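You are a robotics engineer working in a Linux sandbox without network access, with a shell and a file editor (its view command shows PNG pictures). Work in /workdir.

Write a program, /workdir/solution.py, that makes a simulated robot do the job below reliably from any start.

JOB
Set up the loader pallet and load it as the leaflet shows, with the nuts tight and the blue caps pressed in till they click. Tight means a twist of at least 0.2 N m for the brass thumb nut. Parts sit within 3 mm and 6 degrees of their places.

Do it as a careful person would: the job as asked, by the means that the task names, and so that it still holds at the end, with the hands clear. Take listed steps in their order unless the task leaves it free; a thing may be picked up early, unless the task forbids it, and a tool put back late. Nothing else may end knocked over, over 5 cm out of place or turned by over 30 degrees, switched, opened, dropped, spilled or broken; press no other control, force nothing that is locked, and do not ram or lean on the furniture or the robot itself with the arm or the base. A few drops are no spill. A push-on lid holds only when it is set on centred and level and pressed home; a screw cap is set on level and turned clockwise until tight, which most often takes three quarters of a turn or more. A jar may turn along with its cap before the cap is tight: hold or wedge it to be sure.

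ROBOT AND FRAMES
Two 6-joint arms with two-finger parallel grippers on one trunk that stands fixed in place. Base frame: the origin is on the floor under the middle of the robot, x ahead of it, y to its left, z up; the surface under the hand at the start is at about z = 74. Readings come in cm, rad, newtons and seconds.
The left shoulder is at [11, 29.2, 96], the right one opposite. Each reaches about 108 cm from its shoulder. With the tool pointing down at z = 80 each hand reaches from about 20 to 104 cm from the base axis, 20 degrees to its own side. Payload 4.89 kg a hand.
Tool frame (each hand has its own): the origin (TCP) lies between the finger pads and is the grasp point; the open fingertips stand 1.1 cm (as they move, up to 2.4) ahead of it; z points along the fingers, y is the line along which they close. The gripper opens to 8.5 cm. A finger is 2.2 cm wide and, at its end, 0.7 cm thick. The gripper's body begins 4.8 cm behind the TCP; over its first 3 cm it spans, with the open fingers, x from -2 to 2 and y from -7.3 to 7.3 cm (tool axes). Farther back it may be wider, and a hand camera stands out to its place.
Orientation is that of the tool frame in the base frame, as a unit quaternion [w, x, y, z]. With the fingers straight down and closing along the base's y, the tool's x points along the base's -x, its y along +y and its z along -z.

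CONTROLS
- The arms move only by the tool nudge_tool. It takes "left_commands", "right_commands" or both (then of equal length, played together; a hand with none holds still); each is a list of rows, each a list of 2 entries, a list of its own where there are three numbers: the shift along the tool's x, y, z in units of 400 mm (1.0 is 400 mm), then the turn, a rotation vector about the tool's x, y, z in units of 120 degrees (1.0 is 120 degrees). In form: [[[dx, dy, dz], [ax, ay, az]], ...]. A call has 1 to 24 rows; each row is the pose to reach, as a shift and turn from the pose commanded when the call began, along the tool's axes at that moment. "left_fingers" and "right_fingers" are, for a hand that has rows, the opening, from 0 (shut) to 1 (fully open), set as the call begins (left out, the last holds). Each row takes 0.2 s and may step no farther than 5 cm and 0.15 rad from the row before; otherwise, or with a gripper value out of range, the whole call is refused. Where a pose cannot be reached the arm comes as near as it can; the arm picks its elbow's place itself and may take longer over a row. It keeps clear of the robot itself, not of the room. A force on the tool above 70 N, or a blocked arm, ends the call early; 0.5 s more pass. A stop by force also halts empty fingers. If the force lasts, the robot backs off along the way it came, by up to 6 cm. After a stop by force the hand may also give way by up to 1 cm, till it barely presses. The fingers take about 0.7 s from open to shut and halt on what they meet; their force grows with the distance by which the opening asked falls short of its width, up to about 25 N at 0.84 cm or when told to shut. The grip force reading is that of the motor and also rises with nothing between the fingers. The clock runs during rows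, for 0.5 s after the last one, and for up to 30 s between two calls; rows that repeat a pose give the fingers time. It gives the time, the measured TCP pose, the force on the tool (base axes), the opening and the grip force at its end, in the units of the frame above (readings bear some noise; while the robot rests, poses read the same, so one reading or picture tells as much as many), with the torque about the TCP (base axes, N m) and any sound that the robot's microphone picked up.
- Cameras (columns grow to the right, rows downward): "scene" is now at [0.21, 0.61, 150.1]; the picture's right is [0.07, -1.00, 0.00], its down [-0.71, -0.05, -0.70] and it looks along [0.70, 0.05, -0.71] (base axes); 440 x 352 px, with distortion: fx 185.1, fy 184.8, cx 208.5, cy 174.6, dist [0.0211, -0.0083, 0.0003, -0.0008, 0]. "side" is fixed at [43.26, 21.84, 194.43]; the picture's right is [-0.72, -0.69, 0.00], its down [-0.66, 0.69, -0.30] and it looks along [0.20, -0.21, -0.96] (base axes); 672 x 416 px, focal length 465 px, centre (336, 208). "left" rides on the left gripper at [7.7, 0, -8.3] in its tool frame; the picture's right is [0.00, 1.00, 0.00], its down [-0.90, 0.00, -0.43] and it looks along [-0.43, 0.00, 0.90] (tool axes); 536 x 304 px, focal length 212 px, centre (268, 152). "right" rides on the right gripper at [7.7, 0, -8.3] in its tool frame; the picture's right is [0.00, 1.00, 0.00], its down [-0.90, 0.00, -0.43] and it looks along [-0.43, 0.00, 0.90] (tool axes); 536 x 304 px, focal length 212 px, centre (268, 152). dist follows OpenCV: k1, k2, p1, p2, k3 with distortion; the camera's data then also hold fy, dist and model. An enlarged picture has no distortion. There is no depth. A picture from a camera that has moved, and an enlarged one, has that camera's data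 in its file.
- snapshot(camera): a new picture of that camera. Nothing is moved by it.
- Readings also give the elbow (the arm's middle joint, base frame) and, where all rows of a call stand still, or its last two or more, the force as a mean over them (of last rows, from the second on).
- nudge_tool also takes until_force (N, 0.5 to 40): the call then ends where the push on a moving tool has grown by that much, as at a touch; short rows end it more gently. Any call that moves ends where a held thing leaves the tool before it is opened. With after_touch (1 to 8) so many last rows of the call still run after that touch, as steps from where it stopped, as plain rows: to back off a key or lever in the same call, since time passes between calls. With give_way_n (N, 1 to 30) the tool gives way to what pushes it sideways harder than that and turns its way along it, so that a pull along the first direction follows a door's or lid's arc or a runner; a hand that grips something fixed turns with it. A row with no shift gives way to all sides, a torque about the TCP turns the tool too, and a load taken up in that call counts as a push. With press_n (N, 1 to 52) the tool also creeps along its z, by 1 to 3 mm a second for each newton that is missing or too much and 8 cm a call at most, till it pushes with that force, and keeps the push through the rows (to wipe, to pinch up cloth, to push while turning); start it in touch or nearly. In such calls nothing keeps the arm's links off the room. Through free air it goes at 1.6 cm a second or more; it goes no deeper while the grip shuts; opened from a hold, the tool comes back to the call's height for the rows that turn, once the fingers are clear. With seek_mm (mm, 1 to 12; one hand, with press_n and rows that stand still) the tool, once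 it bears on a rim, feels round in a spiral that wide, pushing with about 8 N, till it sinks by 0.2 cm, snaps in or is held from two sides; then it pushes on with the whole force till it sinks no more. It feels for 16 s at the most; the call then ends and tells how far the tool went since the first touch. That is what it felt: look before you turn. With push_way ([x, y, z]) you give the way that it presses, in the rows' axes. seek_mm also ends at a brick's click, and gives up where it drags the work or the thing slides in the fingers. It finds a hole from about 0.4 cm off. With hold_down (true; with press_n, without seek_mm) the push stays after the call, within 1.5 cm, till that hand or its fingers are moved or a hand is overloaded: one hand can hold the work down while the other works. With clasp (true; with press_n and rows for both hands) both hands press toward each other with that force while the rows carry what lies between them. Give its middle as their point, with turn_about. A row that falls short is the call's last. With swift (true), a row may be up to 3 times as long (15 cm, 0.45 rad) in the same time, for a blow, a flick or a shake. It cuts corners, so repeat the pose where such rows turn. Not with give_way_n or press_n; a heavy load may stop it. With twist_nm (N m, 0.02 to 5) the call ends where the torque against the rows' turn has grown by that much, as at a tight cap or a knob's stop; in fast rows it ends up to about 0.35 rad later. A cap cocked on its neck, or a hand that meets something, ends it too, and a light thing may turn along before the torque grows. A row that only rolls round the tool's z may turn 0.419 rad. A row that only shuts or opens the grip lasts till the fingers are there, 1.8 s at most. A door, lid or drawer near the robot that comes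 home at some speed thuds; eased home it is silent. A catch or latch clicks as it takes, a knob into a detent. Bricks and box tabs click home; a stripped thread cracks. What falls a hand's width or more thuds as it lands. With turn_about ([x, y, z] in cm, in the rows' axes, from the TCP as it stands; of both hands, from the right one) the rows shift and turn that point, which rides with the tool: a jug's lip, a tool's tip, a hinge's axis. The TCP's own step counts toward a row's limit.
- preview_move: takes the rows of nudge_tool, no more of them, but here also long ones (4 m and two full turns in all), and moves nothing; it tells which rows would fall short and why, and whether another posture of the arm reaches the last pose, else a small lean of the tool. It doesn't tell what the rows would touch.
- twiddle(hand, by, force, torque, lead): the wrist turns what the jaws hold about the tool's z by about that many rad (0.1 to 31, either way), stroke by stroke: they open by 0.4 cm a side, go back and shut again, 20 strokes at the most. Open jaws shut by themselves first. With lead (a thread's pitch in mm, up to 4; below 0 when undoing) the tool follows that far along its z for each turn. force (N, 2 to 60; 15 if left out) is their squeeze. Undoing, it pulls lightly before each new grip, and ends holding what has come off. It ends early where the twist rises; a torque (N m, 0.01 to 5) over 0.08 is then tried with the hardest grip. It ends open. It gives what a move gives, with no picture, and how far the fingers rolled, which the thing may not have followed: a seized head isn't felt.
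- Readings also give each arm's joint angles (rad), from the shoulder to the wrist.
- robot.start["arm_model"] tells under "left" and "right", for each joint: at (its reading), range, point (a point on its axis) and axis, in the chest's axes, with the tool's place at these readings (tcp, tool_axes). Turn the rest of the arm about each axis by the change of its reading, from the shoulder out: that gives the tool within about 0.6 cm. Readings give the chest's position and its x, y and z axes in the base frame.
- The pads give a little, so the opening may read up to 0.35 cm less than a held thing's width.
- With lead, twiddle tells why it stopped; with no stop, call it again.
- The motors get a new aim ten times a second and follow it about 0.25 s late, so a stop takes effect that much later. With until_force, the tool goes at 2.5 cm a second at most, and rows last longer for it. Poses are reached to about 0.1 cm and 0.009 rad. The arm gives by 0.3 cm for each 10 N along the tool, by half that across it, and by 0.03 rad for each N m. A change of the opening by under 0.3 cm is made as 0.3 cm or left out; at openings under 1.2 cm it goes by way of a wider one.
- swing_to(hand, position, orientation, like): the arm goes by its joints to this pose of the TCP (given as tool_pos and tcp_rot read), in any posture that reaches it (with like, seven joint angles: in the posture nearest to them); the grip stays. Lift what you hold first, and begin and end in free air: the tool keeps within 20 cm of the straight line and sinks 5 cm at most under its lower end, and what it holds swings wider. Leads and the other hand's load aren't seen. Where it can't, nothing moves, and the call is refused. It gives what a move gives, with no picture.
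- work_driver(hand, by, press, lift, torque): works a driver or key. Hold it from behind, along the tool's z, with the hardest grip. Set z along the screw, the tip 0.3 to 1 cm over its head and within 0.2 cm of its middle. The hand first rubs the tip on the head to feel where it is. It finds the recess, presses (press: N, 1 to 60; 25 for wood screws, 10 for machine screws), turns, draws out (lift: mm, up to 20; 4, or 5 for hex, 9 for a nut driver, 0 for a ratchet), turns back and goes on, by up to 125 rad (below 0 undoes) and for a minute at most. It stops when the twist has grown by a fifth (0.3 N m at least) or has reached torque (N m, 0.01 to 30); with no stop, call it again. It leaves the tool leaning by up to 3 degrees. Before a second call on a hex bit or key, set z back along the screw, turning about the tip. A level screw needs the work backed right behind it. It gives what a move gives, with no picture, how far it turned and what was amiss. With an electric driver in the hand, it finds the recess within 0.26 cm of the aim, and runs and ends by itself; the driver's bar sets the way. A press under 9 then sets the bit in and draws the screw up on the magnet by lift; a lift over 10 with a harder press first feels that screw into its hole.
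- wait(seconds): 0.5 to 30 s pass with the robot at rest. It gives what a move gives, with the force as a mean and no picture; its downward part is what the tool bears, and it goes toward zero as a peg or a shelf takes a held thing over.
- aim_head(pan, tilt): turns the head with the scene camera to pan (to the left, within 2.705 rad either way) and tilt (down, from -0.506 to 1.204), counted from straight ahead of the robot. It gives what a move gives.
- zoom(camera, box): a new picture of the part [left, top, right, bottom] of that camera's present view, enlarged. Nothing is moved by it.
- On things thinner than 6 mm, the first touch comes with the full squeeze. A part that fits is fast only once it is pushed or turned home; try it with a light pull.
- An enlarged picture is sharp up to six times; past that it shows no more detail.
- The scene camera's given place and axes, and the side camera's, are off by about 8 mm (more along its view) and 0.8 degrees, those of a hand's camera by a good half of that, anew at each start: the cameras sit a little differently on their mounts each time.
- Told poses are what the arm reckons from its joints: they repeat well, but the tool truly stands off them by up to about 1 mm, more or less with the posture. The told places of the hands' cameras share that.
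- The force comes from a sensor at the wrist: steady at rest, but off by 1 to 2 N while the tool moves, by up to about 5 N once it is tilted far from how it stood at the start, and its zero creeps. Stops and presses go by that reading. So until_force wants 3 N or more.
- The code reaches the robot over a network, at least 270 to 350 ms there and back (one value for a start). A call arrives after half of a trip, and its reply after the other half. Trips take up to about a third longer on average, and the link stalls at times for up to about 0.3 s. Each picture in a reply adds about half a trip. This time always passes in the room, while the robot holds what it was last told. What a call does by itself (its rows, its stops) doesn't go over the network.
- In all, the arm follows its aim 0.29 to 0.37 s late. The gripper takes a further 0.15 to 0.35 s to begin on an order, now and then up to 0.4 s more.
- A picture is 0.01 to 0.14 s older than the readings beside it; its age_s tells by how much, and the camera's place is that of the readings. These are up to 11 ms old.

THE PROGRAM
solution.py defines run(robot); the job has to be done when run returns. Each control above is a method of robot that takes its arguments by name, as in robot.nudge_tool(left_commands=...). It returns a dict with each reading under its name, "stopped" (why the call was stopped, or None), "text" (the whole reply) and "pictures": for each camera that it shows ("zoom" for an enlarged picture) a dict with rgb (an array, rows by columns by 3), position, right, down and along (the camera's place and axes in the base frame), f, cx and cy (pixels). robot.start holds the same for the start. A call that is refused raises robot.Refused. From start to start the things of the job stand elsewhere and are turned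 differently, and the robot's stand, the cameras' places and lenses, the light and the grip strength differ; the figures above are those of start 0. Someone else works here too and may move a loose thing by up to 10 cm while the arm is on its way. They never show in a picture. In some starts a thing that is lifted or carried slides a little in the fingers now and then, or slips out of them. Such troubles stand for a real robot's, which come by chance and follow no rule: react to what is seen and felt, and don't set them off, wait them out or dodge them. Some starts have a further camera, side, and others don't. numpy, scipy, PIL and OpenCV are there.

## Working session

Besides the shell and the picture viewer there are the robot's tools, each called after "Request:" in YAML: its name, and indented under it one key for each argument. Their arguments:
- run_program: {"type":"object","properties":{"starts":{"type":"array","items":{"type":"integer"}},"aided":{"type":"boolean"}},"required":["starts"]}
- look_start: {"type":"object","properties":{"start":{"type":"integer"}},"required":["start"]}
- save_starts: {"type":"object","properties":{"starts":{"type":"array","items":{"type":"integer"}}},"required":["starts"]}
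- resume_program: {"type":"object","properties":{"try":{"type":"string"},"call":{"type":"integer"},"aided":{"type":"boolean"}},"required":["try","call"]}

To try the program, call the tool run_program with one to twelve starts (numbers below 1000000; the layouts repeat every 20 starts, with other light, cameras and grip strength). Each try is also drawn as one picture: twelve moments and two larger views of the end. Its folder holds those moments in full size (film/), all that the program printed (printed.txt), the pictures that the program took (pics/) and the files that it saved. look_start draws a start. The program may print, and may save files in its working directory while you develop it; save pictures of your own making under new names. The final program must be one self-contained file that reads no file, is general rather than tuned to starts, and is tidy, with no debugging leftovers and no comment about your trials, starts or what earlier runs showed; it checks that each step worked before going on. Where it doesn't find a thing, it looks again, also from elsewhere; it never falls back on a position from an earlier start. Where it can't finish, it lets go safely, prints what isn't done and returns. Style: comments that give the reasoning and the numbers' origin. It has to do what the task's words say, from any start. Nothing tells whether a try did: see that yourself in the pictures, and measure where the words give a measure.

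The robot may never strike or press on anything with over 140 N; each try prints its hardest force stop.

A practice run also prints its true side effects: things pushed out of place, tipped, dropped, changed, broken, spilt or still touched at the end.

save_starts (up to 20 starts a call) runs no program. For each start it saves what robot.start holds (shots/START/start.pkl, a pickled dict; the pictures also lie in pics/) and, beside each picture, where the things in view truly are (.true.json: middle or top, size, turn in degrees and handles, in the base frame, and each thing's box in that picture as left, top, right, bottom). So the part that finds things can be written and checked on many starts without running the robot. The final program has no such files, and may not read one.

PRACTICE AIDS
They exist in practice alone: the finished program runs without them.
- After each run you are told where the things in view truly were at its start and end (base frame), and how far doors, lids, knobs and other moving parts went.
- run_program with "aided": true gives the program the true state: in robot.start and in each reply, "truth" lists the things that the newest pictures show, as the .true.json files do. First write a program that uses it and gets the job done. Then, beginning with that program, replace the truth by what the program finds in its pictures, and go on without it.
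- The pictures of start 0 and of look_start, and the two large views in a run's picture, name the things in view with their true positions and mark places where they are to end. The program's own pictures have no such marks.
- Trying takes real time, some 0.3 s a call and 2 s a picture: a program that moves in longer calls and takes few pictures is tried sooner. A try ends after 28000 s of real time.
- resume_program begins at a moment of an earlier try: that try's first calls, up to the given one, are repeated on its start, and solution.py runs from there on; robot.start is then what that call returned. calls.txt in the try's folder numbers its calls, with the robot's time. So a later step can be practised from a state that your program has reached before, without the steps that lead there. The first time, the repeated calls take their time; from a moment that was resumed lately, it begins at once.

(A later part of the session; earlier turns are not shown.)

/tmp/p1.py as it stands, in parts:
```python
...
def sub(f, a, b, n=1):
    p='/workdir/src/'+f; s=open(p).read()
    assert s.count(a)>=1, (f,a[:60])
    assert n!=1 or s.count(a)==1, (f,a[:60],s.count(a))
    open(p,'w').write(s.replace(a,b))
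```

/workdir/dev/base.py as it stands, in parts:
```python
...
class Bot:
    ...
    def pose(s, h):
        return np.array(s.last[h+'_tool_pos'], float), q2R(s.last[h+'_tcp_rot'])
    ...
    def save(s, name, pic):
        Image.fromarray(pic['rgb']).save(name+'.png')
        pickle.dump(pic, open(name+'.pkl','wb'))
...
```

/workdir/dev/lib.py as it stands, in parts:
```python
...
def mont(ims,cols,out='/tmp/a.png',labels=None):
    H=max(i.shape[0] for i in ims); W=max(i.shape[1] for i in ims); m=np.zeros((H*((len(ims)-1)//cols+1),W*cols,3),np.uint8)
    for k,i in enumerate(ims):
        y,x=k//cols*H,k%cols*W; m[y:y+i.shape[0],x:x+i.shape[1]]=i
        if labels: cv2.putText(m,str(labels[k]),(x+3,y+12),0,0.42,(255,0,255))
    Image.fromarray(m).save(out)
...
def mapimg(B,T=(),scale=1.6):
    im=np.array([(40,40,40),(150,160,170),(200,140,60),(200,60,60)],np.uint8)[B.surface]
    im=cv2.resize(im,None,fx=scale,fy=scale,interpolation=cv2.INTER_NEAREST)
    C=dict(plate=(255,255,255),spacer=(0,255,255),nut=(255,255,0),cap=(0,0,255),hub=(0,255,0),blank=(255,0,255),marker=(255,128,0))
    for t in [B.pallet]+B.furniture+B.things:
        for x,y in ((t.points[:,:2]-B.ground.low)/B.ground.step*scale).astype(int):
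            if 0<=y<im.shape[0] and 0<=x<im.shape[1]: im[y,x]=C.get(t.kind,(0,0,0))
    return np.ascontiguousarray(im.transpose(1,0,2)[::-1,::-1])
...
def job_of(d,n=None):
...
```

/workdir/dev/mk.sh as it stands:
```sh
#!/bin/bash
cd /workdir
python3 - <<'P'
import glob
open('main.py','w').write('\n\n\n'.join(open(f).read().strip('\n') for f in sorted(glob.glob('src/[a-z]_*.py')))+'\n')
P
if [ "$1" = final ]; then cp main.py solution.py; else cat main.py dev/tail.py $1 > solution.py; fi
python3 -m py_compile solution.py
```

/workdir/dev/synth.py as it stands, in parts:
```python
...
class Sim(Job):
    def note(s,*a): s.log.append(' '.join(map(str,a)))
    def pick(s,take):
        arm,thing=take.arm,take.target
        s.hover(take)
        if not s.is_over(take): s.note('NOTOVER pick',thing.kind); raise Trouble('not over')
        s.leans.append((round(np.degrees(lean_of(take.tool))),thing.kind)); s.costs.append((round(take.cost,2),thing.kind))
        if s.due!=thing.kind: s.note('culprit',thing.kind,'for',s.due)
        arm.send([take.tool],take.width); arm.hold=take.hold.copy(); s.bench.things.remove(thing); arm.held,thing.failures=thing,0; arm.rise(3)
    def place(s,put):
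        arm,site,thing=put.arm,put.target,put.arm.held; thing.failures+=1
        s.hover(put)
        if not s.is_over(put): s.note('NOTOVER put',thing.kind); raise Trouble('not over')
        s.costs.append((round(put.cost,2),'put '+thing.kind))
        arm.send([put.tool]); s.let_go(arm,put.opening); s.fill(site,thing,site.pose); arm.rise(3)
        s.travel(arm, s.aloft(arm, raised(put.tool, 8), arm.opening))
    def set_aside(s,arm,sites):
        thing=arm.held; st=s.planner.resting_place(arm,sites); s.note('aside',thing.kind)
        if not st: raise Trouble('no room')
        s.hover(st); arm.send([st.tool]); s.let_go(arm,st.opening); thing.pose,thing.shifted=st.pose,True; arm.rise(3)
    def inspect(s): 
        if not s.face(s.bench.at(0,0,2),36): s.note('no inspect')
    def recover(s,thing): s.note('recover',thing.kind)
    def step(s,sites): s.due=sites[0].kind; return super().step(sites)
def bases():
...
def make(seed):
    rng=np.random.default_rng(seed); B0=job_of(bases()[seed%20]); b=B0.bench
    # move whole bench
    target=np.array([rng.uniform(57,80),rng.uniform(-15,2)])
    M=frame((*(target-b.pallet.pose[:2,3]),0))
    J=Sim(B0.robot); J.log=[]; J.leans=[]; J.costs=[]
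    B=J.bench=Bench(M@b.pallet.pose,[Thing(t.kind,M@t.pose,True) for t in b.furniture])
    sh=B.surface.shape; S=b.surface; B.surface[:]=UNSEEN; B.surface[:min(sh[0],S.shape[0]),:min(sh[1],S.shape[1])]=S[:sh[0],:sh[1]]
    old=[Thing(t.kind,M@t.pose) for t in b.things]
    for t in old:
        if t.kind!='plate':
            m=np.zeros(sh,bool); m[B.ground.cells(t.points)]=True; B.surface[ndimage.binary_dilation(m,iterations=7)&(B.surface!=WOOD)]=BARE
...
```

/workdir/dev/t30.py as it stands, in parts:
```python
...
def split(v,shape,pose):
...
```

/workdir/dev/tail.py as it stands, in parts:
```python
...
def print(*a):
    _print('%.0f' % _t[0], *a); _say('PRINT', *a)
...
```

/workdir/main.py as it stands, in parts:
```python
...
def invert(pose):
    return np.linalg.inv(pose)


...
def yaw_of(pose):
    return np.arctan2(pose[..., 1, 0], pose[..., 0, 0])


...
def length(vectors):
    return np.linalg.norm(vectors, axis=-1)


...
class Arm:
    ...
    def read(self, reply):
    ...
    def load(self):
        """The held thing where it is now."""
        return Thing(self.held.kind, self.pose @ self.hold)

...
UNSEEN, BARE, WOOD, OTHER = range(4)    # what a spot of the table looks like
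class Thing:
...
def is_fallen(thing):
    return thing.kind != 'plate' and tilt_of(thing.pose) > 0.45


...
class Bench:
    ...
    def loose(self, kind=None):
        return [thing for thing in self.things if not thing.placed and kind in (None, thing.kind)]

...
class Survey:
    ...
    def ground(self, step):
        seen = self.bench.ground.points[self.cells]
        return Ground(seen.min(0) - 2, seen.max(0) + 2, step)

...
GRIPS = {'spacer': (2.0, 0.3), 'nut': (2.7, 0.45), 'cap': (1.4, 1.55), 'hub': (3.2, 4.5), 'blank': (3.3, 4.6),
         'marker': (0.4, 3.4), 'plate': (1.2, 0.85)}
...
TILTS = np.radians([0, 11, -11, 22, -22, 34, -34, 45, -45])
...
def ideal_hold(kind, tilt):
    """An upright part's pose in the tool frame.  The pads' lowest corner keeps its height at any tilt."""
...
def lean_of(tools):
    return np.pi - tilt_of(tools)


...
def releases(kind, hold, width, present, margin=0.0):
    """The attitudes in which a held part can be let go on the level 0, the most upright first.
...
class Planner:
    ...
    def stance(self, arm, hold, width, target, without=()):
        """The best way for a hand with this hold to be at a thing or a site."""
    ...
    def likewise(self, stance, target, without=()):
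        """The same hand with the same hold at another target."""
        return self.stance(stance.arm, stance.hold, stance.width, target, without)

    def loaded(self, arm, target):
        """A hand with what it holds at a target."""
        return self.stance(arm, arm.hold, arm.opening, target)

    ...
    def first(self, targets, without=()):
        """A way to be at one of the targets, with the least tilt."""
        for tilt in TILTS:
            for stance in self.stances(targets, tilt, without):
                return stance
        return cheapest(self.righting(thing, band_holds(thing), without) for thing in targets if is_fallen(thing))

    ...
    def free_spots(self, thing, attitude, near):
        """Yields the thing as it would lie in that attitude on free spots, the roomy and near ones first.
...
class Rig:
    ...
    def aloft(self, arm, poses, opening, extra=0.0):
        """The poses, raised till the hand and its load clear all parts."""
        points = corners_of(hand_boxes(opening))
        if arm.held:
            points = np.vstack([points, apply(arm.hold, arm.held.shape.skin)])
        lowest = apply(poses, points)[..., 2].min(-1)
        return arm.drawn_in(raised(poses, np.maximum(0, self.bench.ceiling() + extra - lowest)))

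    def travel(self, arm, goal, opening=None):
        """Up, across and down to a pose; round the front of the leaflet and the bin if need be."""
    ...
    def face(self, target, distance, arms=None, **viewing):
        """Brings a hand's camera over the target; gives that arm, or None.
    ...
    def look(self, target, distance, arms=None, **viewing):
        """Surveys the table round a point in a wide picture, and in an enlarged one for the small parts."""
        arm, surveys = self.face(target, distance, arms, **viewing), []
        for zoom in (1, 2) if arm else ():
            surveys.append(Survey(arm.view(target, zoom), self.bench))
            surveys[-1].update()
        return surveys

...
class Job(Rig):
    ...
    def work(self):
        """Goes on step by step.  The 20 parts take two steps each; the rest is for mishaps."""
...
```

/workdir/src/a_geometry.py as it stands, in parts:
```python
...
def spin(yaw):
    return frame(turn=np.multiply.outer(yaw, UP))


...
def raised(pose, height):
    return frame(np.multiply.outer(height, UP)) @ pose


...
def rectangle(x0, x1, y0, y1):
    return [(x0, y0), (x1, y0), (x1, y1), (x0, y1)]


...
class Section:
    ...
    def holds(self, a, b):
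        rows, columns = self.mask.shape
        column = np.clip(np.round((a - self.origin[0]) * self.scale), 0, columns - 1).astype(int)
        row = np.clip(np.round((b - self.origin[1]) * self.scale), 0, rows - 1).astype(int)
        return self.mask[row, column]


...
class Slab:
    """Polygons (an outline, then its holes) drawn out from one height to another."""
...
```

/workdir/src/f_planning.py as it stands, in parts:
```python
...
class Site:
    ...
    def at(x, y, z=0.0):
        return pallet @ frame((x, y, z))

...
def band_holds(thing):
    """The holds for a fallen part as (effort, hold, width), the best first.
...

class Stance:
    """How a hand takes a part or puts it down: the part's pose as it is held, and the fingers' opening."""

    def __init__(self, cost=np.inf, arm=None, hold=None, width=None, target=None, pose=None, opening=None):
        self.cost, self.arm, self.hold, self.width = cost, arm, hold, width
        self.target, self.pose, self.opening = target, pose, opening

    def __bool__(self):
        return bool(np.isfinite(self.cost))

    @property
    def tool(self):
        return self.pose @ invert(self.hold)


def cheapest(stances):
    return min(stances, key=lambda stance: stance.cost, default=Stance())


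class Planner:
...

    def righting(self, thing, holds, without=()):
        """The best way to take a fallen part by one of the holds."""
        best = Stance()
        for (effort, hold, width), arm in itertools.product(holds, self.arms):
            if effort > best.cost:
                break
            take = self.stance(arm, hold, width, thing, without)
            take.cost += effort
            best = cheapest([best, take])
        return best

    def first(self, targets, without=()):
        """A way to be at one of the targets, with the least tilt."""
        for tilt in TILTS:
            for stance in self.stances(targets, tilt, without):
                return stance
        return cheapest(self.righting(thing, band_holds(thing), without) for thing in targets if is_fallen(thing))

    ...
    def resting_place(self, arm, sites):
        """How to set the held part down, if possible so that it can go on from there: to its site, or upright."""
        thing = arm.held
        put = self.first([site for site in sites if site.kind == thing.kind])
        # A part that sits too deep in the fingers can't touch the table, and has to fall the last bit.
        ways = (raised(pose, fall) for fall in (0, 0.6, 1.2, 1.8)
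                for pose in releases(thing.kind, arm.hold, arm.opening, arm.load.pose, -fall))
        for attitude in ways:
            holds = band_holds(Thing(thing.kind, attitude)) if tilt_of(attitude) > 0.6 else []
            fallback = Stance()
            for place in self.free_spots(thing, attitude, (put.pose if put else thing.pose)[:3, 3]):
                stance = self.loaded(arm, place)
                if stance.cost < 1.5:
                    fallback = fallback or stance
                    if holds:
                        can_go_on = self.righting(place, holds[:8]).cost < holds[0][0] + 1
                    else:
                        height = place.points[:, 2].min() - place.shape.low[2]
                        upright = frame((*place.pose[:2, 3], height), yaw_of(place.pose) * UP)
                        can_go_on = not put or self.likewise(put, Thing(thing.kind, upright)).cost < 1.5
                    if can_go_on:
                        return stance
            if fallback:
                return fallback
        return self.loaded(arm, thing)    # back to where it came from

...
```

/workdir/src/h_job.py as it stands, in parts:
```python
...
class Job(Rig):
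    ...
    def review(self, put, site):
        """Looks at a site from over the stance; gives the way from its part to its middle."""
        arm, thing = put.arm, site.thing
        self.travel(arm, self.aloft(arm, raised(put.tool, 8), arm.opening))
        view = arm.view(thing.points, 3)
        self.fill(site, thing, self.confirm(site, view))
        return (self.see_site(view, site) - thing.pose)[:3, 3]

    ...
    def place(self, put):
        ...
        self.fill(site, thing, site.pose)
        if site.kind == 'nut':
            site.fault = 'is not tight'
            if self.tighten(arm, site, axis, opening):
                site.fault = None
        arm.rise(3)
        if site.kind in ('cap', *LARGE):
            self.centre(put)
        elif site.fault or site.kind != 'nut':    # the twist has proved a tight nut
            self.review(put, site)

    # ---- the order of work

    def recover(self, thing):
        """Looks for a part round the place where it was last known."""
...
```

```bash
cd /workdir; cat > /tmp/s98.py <<'E'
__name__='x'
exec(open('/workdir/dev/synth.py').read())
J=make(int(sys.argv[1])); B=J.bench
for t in B.things+B.furniture: print(t.kind,t.pose[:3,3], 'yaw %.0f'%np.degrees(yaw_of(t.pose)), 'rel',(invert(B.pallet.pose)@t.pose)[:2,3],'dist',[round(length(t.pose[:2,3]-a.shoulder[:2])) for a in J.arms])
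print('pallet',B.pallet.pose[:3,3])
Image.fromarray(mapimg(B,scale=2.5)).save('/tmp/a.png')
n=[0]
op=Sim.pick
def pk(s,take):
    print('pick',take.target.kind,take.arm.name,take.target.pose[:2,3],'lean %.0f'%np.degrees(lean_of(take.tool))); n[0]+=1
    if n[0]>int(sys.argv[2]): 
        for si in s.sites:
            if si.kind==s.due and not si.thing: print('site',si.pose[:3,3],[(a.name,t,s.planner.stance(a,ideal_hold(si.kind,t),GRIPS[si.kind][0],si).cost) for a in s.arms for t in TILTS[:3]])
        Image.fromarray(mapimg(B,scale=2.5)).save('/tmp/b.png')
        raise SystemExit
    return op(s,take)
Sim.pick=pk
try: J.work()
except Stuck as e: print(e)
E
python3 /tmp/s98.py 98 14; python3 /tmp/s98.py 208 40 | grep -E "marker|leaf|bin|pallet"
```

```text
plate [ 59.76 -19.92  75.21] yaw 90 rel [ 19.39 -18.95] dist [82, 58]
plate [60.16 17.29 75.31] yaw 77 rel [-17.82 -18.54] dist [60, 80]
hub [ 73.6  -32.57  73.96] yaw -34 rel [32.04 -5.11] dist [101, 68]
hub [ 67.37 -43.06  73.96] yaw -80 rel [ 42.53 -11.34] dist [105, 61]
hub [ 98.98 -57.81  73.96] yaw 62 rel [57.29 20.27] dist [136, 94]
blank [101.09  29.08  73.96] yaw 5 rel [-29.61  22.39] dist [96, 119]
blank [58.11 55.59 73.97] yaw 142 rel [-56.12 -20.58] dist [54, 111]
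blank [73.18 30.74 73.97] yaw 28 rel [-31.27  -5.52] dist [68, 99]
marker [ 86.34 -52.66  73.96] yaw 120 rel [52.14  7.63] dist [124, 81]
cap [54.33 -0.58 73.96] yaw -165 rel [  0.05 -24.37] dist [64, 64]
cap [ 58.8  -44.45  73.96] yaw 6 rel [ 43.91 -19.91] dist [101, 53]
cap [ 85.3  -29.64  73.96] yaw 61 rel [29.11  6.59] dist [107, 80]
nut [73.93 54.31 73.97] yaw 162 rel [-54.84  -4.76] dist [69, 118]
nut [78.77 49.43 73.97] yaw 147 rel [-49.96   0.08] dist [73, 117]
nut [89.15 29.23 73.96] yaw -4 rel [-29.76  10.46] dist [84, 109]
nut [93.92 30.84 73.96] yaw 14 rel [-31.37  15.22] dist [89, 114]
spacer [70.13 24.76 73.97] yaw -132 rel [-25.29  -8.57] dist [66, 93]
spacer [81.87 37.37 73.97] yaw 157 rel [-37.9    3.17] dist [76, 110]
spacer [62.19 38.63 73.97] yaw -54 rel [-39.16 -16.5 ] dist [56, 98]
spacer [55.42 28.79 73.97] yaw 107 rel [-29.32 -23.28] dist [51, 86]
leaflet [ 99.61 -11.96  73.96] yaw -87 rel [11.43 20.9 ] dist [108, 98]
bin [108.89  49.07  73.96] yaw -87 rel [-49.59  30.19] dist [103, 137]
pallet [78.7  -0.53 75.16]
pick spacer left [81.87 37.37] lean 0
pick spacer left [62.19 38.63] lean 0
pick spacer left [55.42 28.79] lean 0
pick spacer left [70.13 24.76] lean 11
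pick plate right [ 59.76 -19.92] lean 1
pick plate left [60.16 17.29] lean 0
pick nut left [89.15 29.23] lean 0
pick nut left [78.77 49.43] lean 0
pick nut left [73.93 54.31] lean 0
pick nut left [93.92 30.84] lean 0
pick nut left [83.29 24.07] lean 0
pick nut left [91.69 24.07] lean 0
pick nut left [83.29 24.07] lean 0
pick nut left [91.69 24.07] lean 0
pick nut left [83.29 24.07] lean 0
site [ 83.11 -14.33  77.16] [('left', np.float64(0.0), inf), ('left', np.float64(0.19198621771937624), inf), ('left', np.float64(-0.19198621771937624), inf), ('right', np.float64(0.0), np.float64(0.0035914868453828875)), ('right', np.float64(0.19198621771937624), inf), ('right', np.float64(-0.19198621771937624), inf)]
marker [102.42 -45.88  73.97] yaw -99 rel [42.5  23.42] dist [130, 96]
leaflet [97.99 -4.37 73.97] yaw -90 rel [ 0.99 19.05] dist [103, 99]
bin [109.    46.09  73.97] yaw -87 rel [-49.46  30.12] dist [103, 136]
pallet [78.95 -3.41 75.17]
no marker can be brought to its site
```

```bash
cd /workdir; cat >> /tmp/s98.py <<'E'
E
cat > /tmp/s98b.py <<'E'
__name__='x'
exec(open('/workdir/dev/synth.py').read())
J=make(98); B=J.bench
n=[0]; oa=Sim.set_aside
def sa(s,arm,sites):
    n[0]+=1
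    if n[0]==2:
        P=s.planner; thing=arm.held; put=P.first(sites); print('put',put.arm.name,put.cost)
        att_=next(releases('nut',arm.hold,arm.opening,arm.load.pose))
        sp=list(P.free_spots(thing,att_,put.pose[:3,3])); print(len(sp))
        for k,p in enumerate(sp[:400:8]):
            print(k*8,p.pose[:2,3],'%.2f %.2f'%(P.loaded(arm,p).cost,P.likewise(put,Thing('nut',p.pose)).cost))
        Image.fromarray(mapimg(B,scale=2.5)).save('/tmp/a.png')
        raise SystemExit
    return oa(s,arm,sites)
Sim.set_aside=sa
J.work()
E
python3 /tmp/s98b.py
```

```text
put right 0.0035914868453828875
423
0 [ 92.89 -32.33] inf 0.00
8 [ 90.49 -35.93] inf 0.00
16 [ 82.09 -38.33] inf 0.00
24 [ 92.89 -37.13] inf 0.00
32 [ 86.89 -39.53] inf 0.00
40 [ 82.09 -40.73] inf 0.00
48 [ 88.09 -40.73] inf 0.00
56 [ 82.09 -41.93] inf 0.00
64 [ 85.69 -37.13] inf 0.00
72 [ 90.49 -41.93] inf 0.00
80 [ 85.69 -43.13] inf 0.00
88 [ 77.29 -43.13] inf 0.00
96 [ 83.29 -44.33] inf 0.00
104 [ 95.29 -41.93] inf 0.00
112 [ 95.29 -37.13] inf 0.00
120 [101.29 -39.53] inf inf
128 [ 92.89 -44.33] inf 0.00
136 [ 91.69 -45.53] inf 0.00
144 [ 77.29 -46.73] inf 0.00
152 [ 78.49 -47.93] inf 0.00
160 [ 95.29 -46.73] inf 0.00
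168 [97.69 18.07] inf inf
176 [ 78.49 -50.33] inf 0.00
184 [ 80.89 -46.73] inf 0.01
192 [ 77.29 -51.53] inf 0.00
200 [ 73.69 -51.53] inf 0.00
208 [96.49 16.87] inf inf
216 [107.29  16.87] inf inf
224 [ 77.29 -53.93] inf 0.00
232 [91.69 25.27] 0.00 inf
240 [ 95.29 -49.13] inf 0.02
248 [ 76.09 -55.13] inf 0.00
256 [ 79.69 -56.33] inf 0.00
264 [ 67.69 -53.93] inf 0.00
272 [ 70.09 -55.13] inf 0.00
280 [94.09 22.87] 0.00 inf
288 [ 64.09 -53.93] inf 0.00
296 [ 68.89 -56.33] inf 0.00
304 [88.09 32.47] 0.00 inf
312 [ 64.09 -57.53] inf 0.00
320 [89.29 42.07] 0.00 inf
328 [79.69 45.67] 0.00 inf
336 [ 92.89 -51.53] inf 0.01
344 [88.09 51.67] 0.00 inf
352 [78.49 55.27] 0.00 inf
360 [ 74.89 -44.33] inf 0.00
368 [94.09 -2.33] inf inf
376 [ 60.49 -50.33] inf 0.00
384 [94.09 12.07] inf inf
392 [97.69 22.87] inf inf
```

View /tmp/a.png

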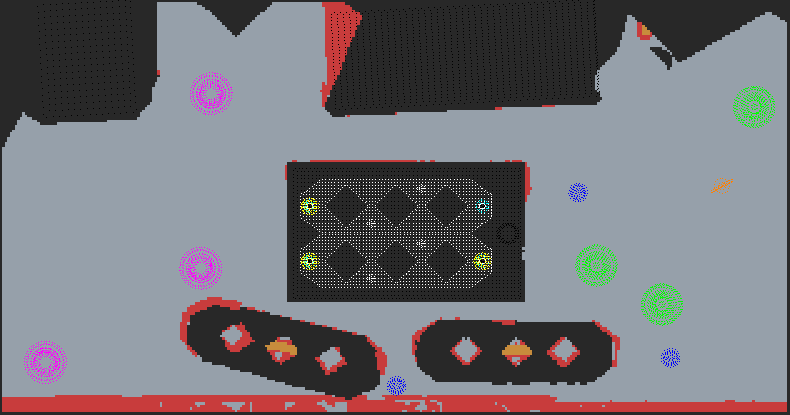

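```bash
cd /workdir; sed -i 's/for k,p in enumerate(sp\[:400:8\]):/for k,p in enumerate(sp):\n            if not(-33<p.pose[1,3]<26 and p.pose[0,3]<90): continue/; s/print(k\*8,/print(k,/' /tmp/s98b.py; python3 /tmp/s98b.py
```

```text
put right 0.0035914868453828875
423
321 [ 79.69 -26.33] inf 0.00
364 [ 80.89 -32.33] inf 0.00
381 [ 79.69 -29.93] inf 0.00
385 [88.09 21.67] 0.00 inf
395 [78.49 25.27] 0.02 inf
```

```bash
cd /workdir; cat > /tmp/m1.py <<'E'
exec(open('/workdir/dev/lib.py').read())
ims=[];lab=[]
for d in ['025_start60','025_start65','025_start66','025_start68','026_start70','026_start73']:
    L=[l for l in open(f'/workdir/runs/{d}/moves.txt') if 'STEP' in l]
    for kind in ('nut','hub'):
        n=int([l for l in L if 'STEP '+kind in l][0].split('view')[1].split()[0])
        J=job_of(d,n); ims.append(mapimg(J.bench,scale=1.2)); lab.append(d+' '+kind+' %s'%J.bench.pallet.pose[:2,3].round())
mont(ims,4,labels=lab)
E
python3 /tmp/m1.py
```

```text
(no output)
```

View /tmp/a.png

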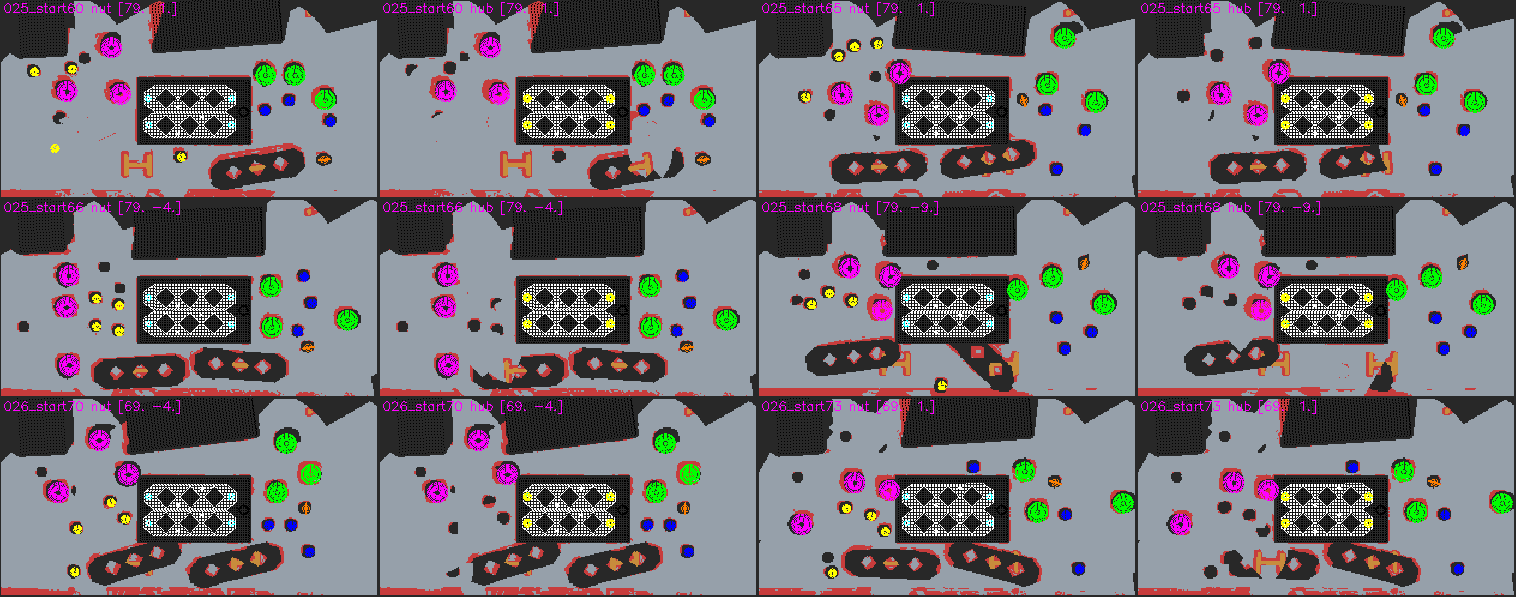

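```bash
cd /workdir; cat /tmp/sy1.txt /tmp/sy2.txt | wc -l; cat /tmp/sy1.txt /tmp/sy2.txt | grep -E "STUCK|NOTOVER|skip|no inspect" | cut -c1-200; grep -n -i -A4 "marker" src/a_geometry.py | head -60; grep -n -A22 "^def hand_boxes" src/a_geometry.py; grep -n -A6 "^def fingertip\|^def lean" src/a_geometry.py; cat /tmp/p1.py
cat > /tmp/d1.py <<'E'
exec(open('/workdir/dev/lib.py').read())
import collections
D=collections.defaultdict(list)
for d in sorted(glob.glob('/workdir/runs/02[56]_start*')):
    J=job_of(d.split('/')[-1])
    for t in J.bench.things: D[t.kind].append(round(min(length(t.pose[:2,3]-a.shoulder[:2]) for a in J.arms)))
for k in D: print(k,sorted(D[k])[-8:])
E
python3 /tmp/d1.py
```

```text
278
98 STUCK the work does not get on 226s pal [79. -1.] lean (11, 'spacer') cost (np.float64(0.65), 'put spacer') {'aside nut': 91} {}
208 STUCK no marker can be brought to its site 12s pal [79. -3.] lean (22, 'spacer') cost (np.float64(0.68), 'put spacer') {'aside nut': 1, 'recover marker': 3} {}
4:blanks (front row), lot marker.  Every part has an edge model that is fitted to
5-the hand cameras' pictures: to find it, to see how it lies in the fingers, and
6-to check it at its place.  Lengths are in cm, angles in rad, poses 4 x 4.
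7-"""
8-import copy
--
300:    'marker': Shape(cylinder(1.19, 0, 2.8), Slab([rectangle(-2, 2, -0.2, 0.2)], 2.8, 5.8, 0.3)),
301-    'plate': Shape(PLATE_BODY, *[cylinder(0.6, 0.5, 2.3, (*(side * POST), 0)) for side in (-1, 1)]),
302-    'pallet': Shape(PALLET_BODY, *PALLET_FITTINGS),
303-    'outline': Shape(PALLET_BODY),
304-    'fittings': Shape(*PALLET_FITTINGS),
--
313:COUNTS = {'spacer': 4, 'plate': 2, 'nut': 4, 'hub': 3, 'cap': 3, 'blank': 3, 'marker': 1}
314-LARGE = ('hub', 'blank')
315-MOST_TILT = {'spacer': np.pi / 2}    # it is the same both ways up
316-
317-
--
320:    rolls = np.arange(6 if kind == 'marker' else 1) * np.pi / 6    # the others are round
321-    for tilt, roll in itertools.product(np.arange(0, MOST_TILT.get(kind, np.pi) + 0.01, np.pi / 12), rolls):
322-        count = max(1, int(round(24 * np.sin(tilt))))
323-        pose = frame(turn=(0, tilt, 0)) @ spin(roll) @ frame(-SHAPES[kind].middle)
324-        yield pose, np.arange(count) * 2 * np.pi / count
342:def hand_boxes(opening):
343-    """The gripper as boxes (low corner, high corner) in the tool frame; the fingers come first."""
344-    y, z = opening / 2, fingertip(opening)
345-    finger = [((-PAD_HALF, y, z - 3.8), (PAD_HALF, y + 0.7, z)),               # pad
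346-              ((-PAD_HALF, y + 0.7, z - 4.3), (PAD_HALF, y + 1.3, z - 0.6)),   # its back
347-              ((-2, y, -5), (2, y + 3.1, z - 4.2))]                            # knuckle
348-    other = [((a[0], -b[1], a[2]), (b[0], -a[1], b[2])) for a, b in finger]
349-    body = [((-2, -7.3, -11), (2, 7.3, -4.8)),         # outer links
350-            ((-3.8, -4.2, -22), (3.8, 4.2, -7.8)),     # housing
351-            ((-5.5, -1.8, -16), (0, 1.8, -8.3)),       # plug
352-            ((0, -2.3, -16), (9.8, 2.3, -7.4))]        # camera
353-    return np.array(finger + other + body, float)
354-
355-
356-def corners_of(boxes):
357-    return np.vstack([lattice(*np.transpose(box)) for box in boxes])
358-
359-
360-def box_distance(points, boxes):
361-    """Distance from each point to the nearest box; below zero inside one."""
362-    nearest = np.inf
363-    for low, high in boxes:
364-        outside = np.maximum(low - points, points - high)
54:def lean(tilt):
55-    """Tool orientation with the fingers leaning toward +x by tilt."""
56-    return frame(turn=np.multiply.outer(tilt, [0, -1, 0])) @ DOWN
57-
58-
59-def raised(pose, height):
60-    return frame(np.multiply.outer(height, UP)) @ pose
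--
337:def fingertip(opening):
338-    """How far the tips stand ahead of the TCP: they swing on 5.7 cm links."""
339-    return np.sqrt(5.715 ** 2 - (opening / 2 - 0.5) ** 2) - 3.27
340-
341-
342-def hand_boxes(opening):
343-    """The gripper as boxes (low corner, high corner) in the tool frame; the fingers come first."""
import re
def sub(f, a, b, n=1):
    p='/workdir/src/'+f; s=open(p).read()
    assert s.count(a)>=1, (f,a[:60])
    assert n!=1 or s.count(a)==1, (f,a[:60],s.count(a))
    open(p,'w').write(s.replace(a,b))
plate [59, 59, 60, 61, 63, 63, 64, 64]
cap [82, 82, 83, 83, 84, 84, 86, 94]
nut [84, 85, 87, 87, 89, 92, 95, 97]
spacer [88, 88, 89, 89, 90, 91, 91, 96]
blank [81, 85, 88, 89, 89, 90, 91, 95]
hub [84, 85, 85, 85, 87, 91, 91, 98]
marker [67, 67, 73, 73, 79, 80, 81, 89]
```

```bash
cd /workdir; cat dev/x_skip.py; sed -n 1,60p src/a_geometry.py; sed -n 255,335p src/a_geometry.py
```

```text
_drops = {}
_ocg = Job.check_grip
def _cg(self, arm):
    kind = arm.held and arm.held.kind
    try: _ocg(self, arm)
    except Trouble:
        _drops.setdefault(kind, []).append(self.hints[-1]); raise
Job.check_grip = _cg
_osearch = Job.search
def _search(self, kind):
    if not _drops.get(kind): return _osearch(self, kind)
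    p = _drops[kind].pop()
    print('LOST', kind, p.round(1))
    for roll, slant in ((-1.5, 0.3), (1.5, 0.3)):
        self.look(p, distance=30, roll=roll, slant=slant)
    if self.bench.loose(kind): return
    if kind in ('spacer', 'plate'): raise Stuck('lost')
    site = next(s for s in self.sites if not s.thing)
    site.thing = True
    if kind == 'hub':
        for c in self.sites:
            if c.kind == 'cap' and length(c.pose[:2, 3] - site.pose[:2, 3]) < 1: c.thing = True
Job.search = _search
"""Sets up the loader pallet and loads it in the leaflet's order.

Spacers, pocket plates, thumb nuts, finished hubs (back row), blue caps, cast
blanks (front row), lot marker.  Every part has an edge model that is fitted to
the hand cameras' pictures: to find it, to see how it lies in the fingers, and
to check it at its place.  Lengths are in cm, angles in rad, poses 4 x 4.
"""
import copy
import itertools

import cv2
import numpy as np
from scipy import ndimage
from scipy.spatial import cKDTree
from scipy.spatial.transform import Rotation


class Trouble(Exception):
    """A step did not work out; the caller may look again and repeat it."""


class Lost(Trouble):
    """A part is no longer where it was known to be."""

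    def __init__(self, thing, how):
        super().__init__(f'a {thing.kind} {how}')
        self.thing = thing


class Stuck(Exception):
    """There is no way to go on."""


# ------------------------------------------------------------------- poses

UP = np.array([0.0, 0.0, 1.0])
DOWN = np.diag([-1.0, 1.0, -1.0, 1.0])   # fingers down, closing along y


def frame(position=(0, 0, 0), turn=(0, 0, 0)):
    """Pose, or array of poses, from positions and rotation vectors."""
    position, turn = np.broadcast_arrays(np.array(position, float), np.array(turn, float))
    pose = np.tile(np.eye(4), position.shape[:-1] + (1, 1))
    matrices = Rotation.from_rotvec(turn.reshape(-1, 3).copy()).as_matrix()
    pose[..., :3, :3] = matrices.reshape(position.shape + (3,))
    pose[..., :3, 3] = position
    return pose


def spin(yaw):
    return frame(turn=np.multiply.outer(yaw, UP))


def lean(tilt):
    """Tool orientation with the fingers leaning toward +x by tilt."""
    return frame(turn=np.multiply.outer(tilt, [0, -1, 0])) @ DOWN


def raised(pose, height):
    return frame(np.multiply.outer(height, UP)) @ pose


# The sizes below were measured in enlarged hand-camera pictures.  A part's
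# origin is the middle of its underside.  The pallet's origin is on its top,
# amid the studs; x runs along it toward the ring, y toward the back row.
TABLE_Z = 74.0
PALLET_THICK, SPACER_HIGH, PLATE_THICK, HUB_HIGH = 1.2, 1.5, 0.5, 7.2
STUD_X, ROW_Y, STUD_HIGH, RING_X, RING_HIGH = 13.8, 4.4, 2.92, 17.9, 0.88
POCKETS_X = (-8.0, 0.0, 8.0)
POST = np.array([4.0, 2.8])
CAP_PLUG = 1.12                     # how far a clicked cap reaches into the hub
PALLET_OUTLINE = rectangle(-16.41, 19.96, -10.43, 10.43)
LETTERING = [rectangle(-8.5, 8.5, 8.4 * side, 10.2 * side) for side in (-1, 1)]
STUDS = [(x, y) for y in (ROW_Y, -ROW_Y) for x in (-STUD_X, STUD_X)]


def stud(at=(0, 0, 0), bottom=0.0):
    return Turned([(0, bottom), (0.4, bottom), (0.4, STUD_HIGH - 0.1), (0.3, STUD_HIGH), (0, STUD_HIGH)], at)


def spacer(at=(0, 0, 0)):
    return Turned([(0.45, 0), (1, 0), (1, 1.43), (0.94, 1.5), (0.5, 1.5), (0.44, 1.44)], at)


def socket(at=(0, 0, 0)):
    return Turned([(1.26, 0), (1.69, 0), (1.69, RING_HIGH), (1.26, RING_HIGH)], at)


PLATE_BODY = Slab(
    [[(15.3, -1.8), (15.3, 1.8), (12, 4.2), (-12, 4.2), (-15.3, 1.8), (-15.3, -1.8), (-12, -4.2), (12, -4.2)]]
    + [ring_of(3.54, 4) + (x, 0) for x in POCKETS_X]
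    + [ring_of(0.463, 20) + (x, 0) for x in (-STUD_X, STUD_X)], 0, PLATE_THICK, 0.5)
PALLET_BODY = Slab([PALLET_OUTLINE], -PALLET_THICK, 0, 0.6)
PALLET_FITTINGS = [stud((x, y, 0)) for x, y in STUDS] + [socket((RING_X, 0, 0))]

SHAPES = {
    'spacer': Shape(spacer()),
    'nut': Shape(Turned([(0.44, 0), (0.97, 0), (0.97, 0.5), (1.36, 0.53), (1.36, 1.54), (1.3, 1.6),
                         (0.48, 1.6), (0.43, 1.54)])),
    'cap': Shape(Turned([(0, 0), (0.93, 0), (0.95, CAP_PLUG), (1.48, CAP_PLUG), (1.48, 1.4), (0.69, 1.4),
                         (0.69, 2.9), (0, 2.9)])),
    'hub': Shape(Turned([(0, 0), (2.3, 0), (2.3, 2.6), (3.3, 2.6), (3.3, 3.3), (3.05, 3.6), (1.8, 3.63),
                         (1.6, 3.85), (1.6, 7.08), (1.5, 7.2), (1.1, 7.2), (1, 7.08), (1, 0.2), (0, 0.2)])),
    'blank': Shape(Turned([(0.95, 0), (2.28, 0), (2.34, 2.65), (3.34, 2.65), (3.35, 3.5), (1.9, 3.8),
                           (1.7, 4), (1.63, 7.15), (1.5, 7.3), (0.98, 7.3)])),
    'marker': Shape(cylinder(1.19, 0, 2.8), Slab([rectangle(-2, 2, -0.2, 0.2)], 2.8, 5.8, 0.3)),
    'plate': Shape(PLATE_BODY, *[cylinder(0.6, 0.5, 2.3, (*(side * POST), 0)) for side in (-1, 1)]),
    'pallet': Shape(PALLET_BODY, *PALLET_FITTINGS),
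    'outline': Shape(PALLET_BODY),
    'fittings': Shape(*PALLET_FITTINGS),
    'stud': Shape(stud()),
    'stud tip': Shape(stud(bottom=SPACER_HIGH + PLATE_THICK)),
    'spaced pallet': Shape(PALLET_BODY, *PALLET_FITTINGS, *[spacer((x, y, 0)) for x, y in STUDS]),
    'socket': Shape(socket()),
    # An A3 sheet that leans back on a stand; the origin is the middle of its lower edge.
    'leaflet': Shape(Slab([rectangle(-21.1, 21.1, 0, 29.7)], -0.2, 0, 1.0, frame(turn=(np.radians(58.5), 0, 0)))),
    'bin': Shape(Slab([rectangle(-7.4, 7.4, -11.2, 11.2)], 0, 12.8, 1.0)),
}
COUNTS = {'spacer': 4, 'plate': 2, 'nut': 4, 'hub': 3, 'cap': 3, 'blank': 3, 'marker': 1}
LARGE = ('hub', 'blank')
MOST_TILT = {'spacer': np.pi / 2}    # it is the same both ways up


def attitudes(kind):
    """The ways in which a part may lie with its middle at the origin, each with the yaws that it may have."""
    rolls = np.arange(6 if kind == 'marker' else 1) * np.pi / 6    # the others are round
    for tilt, roll in itertools.product(np.arange(0, MOST_TILT.get(kind, np.pi) + 0.01, np.pi / 12), rolls):
        count = max(1, int(round(24 * np.sin(tilt))))
        pose = frame(turn=(0, tilt, 0)) @ spin(roll) @ frame(-SHAPES[kind].middle)
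        yield pose, np.arange(count) * 2 * np.pi / count


# ----------------------------------------------------------------- gripper

FULL_OPENING = 8.5
PAD_HALF = 1.1
# The hand camera in the tool frame as the robot's description gives it; its
# axes are the picture's right, down and the line of sight.
CAMERA_PITCH = np.arcsin(0.4303)
CAMERA_MOUNT = frame((7.7, 0, -8.29), (0, -CAMERA_PITCH, 0)) @ spin(np.pi / 2)
```

```bash
cd /workdir; python3 - <<'E'
exec(open('/tmp/p1.py').read())
sub('a_geometry.py',"""PALLET_OUTLINE =""","""FLAG_WIDE = 4.0                     # the marker's flag
PALLET_OUTLINE =""")
sub('a_geometry.py',"Slab([rectangle(-2, 2, -0.2, 0.2)], 2.8, 5.8, 0.3)","Slab([rectangle(-FLAG_WIDE / 2, FLAG_WIDE / 2, -0.2, 0.2)], 2.8, 5.8, 0.3)")
sub('f_planning.py',"""class Stance:
""","""def spare_holds(thing):
    \"\"\"The same for any part that the usual grip doesn't get.\"\"\"
    if is_fallen(thing):
        return band_holds(thing)
    # On the flag's faces the tool can lean only along the flag; on its edges, across it.
    return [(abs(tilt), ideal_hold('marker', tilt) @ spin(np.pi / 2), FLAG_WIDE)
            for tilt in TILTS if thing.kind == 'marker']


class Stance:
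""")
sub('f_planning.py','''    def righting(self, thing, holds, without=()):
        """The best way to take a fallen part by one of the holds."""''','''    def taking(self, thing, holds, without=()):
        """The best way to take a part by one of the holds."""''')
sub('f_planning.py',"""        return cheapest(self.righting(thing, band_holds(thing), without) for thing in targets if is_fallen(thing))""",
"""        things = [target for target in targets if not isinstance(target, Site)]
        return cheapest(self.taking(thing, spare_holds(thing), without) for thing in things)""")
sub('f_planning.py',"self.righting(place","self.taking(place")
sub('h_job.py',"""        elif site.fault or site.kind != 'nut':    # the twist has proved a tight nut
            self.review(put, site)
""","""        elif site.fault or site.kind != 'nut':    # the twist has proved a tight nut
            self.review(put, site)
        if site.kind == 'plate':
            # The plates come in front of the pallet, which is the best place to hand a part to the other arm.
            self.look(self.bench.at(0, -18, 0), 36)
""")
E
grep -n righting src/*; dev/mk.sh
python3 - <<'E'
s=open('/workdir/dev/synth.py').read()
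s=s.replace("""        s.travel(arm, s.aloft(arm, raised(put.tool, 8), arm.opening))
""","""        s.travel(arm, s.aloft(arm, raised(put.tool, 8), arm.opening))
        if site.kind=='plate':
            B=s.bench
            if not s.face(B.at(0,-18,0),36): s.note('no front look')
            if not B.loose('plate'):
                rel=(B.ground.points-B.pallet.pose[:2,3])@B.pallet.pose[:2,:2]
                B.surface[(abs(rel[...,0])<27)&(rel[...,1]>-25)&(rel[...,1]<-12)]=BARE
                for x in (-17,19): B.surface[(abs(rel[...,0]-x)<5.5)&(abs(rel[...,1]+19)<4.5)]=WOOD
""")
s=s.replace("target=np.array([rng.uniform(57,80),","target=np.array([rng.uniform(float(os.environ.get('X0',57)),80),")
s=s.replace("        if s.due!=thing.kind","        if thing.kind=='marker' and take.width>1: s.note('edgewise')\n        if s.due!=thing.kind")
open('/workdir/dev/synth.py','w').write(s)
E
export OMP_NUM_THREADS=1 OPENBLAS_NUM_THREADS=1; python3 dev/synth.py 98 99 & python3 dev/synth.py 208 209; wait
```

```text
98 ok 7s pal [79. -1.] lean (11, 'spacer') cost (np.float64(0.65), 'put spacer') {'aside nut': 1} {}
208 ok 13s pal [79. -3.] lean (22, 'spacer') cost (np.float64(0.68), 'put spacer') {'aside nut': 1, 'edgewise': 1} {}
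```

```bash
cd /workdir; cat > dev/x_edge.py <<'E'
_lay = lay_out
def lay_out(p): return [s for s in _lay(p) if s.kind == 'marker']
_picked = [0]; _mode = [0]
_st = Planner.stances
def _stances(self, targets, tilt, without=()):
    if not _picked[0]: targets = [t for t in targets if isinstance(t, Site) or t.kind != 'marker']
    return _st(self, targets, tilt, without)
Planner.stances = _stances
_sp = spare_holds
def spare_holds(thing):
    h = _sp(thing)
    return h if is_fallen(thing) else [x for x in h if x[0] > (0.3, 0.5, 0.7, 0.3)[_mode[0]]]
_pk0 = Job.pick
def _pick(self, take):
    r = _pk0(self, take)
    if take.arm.held and take.arm.held.kind == 'marker':
        if not _picked[0] and _mode[0] % 2: take.arm.held.failures = 2
        _picked[0] = 1
    return r
Job.pick = _pick
_run1 = run
def run(robot):
    _mode[0] = int(abs(robot.start['right_tool_pos'][0]) * 100) % 4; print('mode', _mode[0]); _run1(robot)
E
dev/mk.sh dev/x_edge.py; export OMP_NUM_THREADS=1 OPENBLAS_NUM_THREADS=1; (X0=75 GAP=1.0 FAR=101 timeout 2400 python3 dev/synth.py 1000 1120 > /tmp/sy3.txt 2>&1 &) ; sleep 1; echo started
```

```text
started
```

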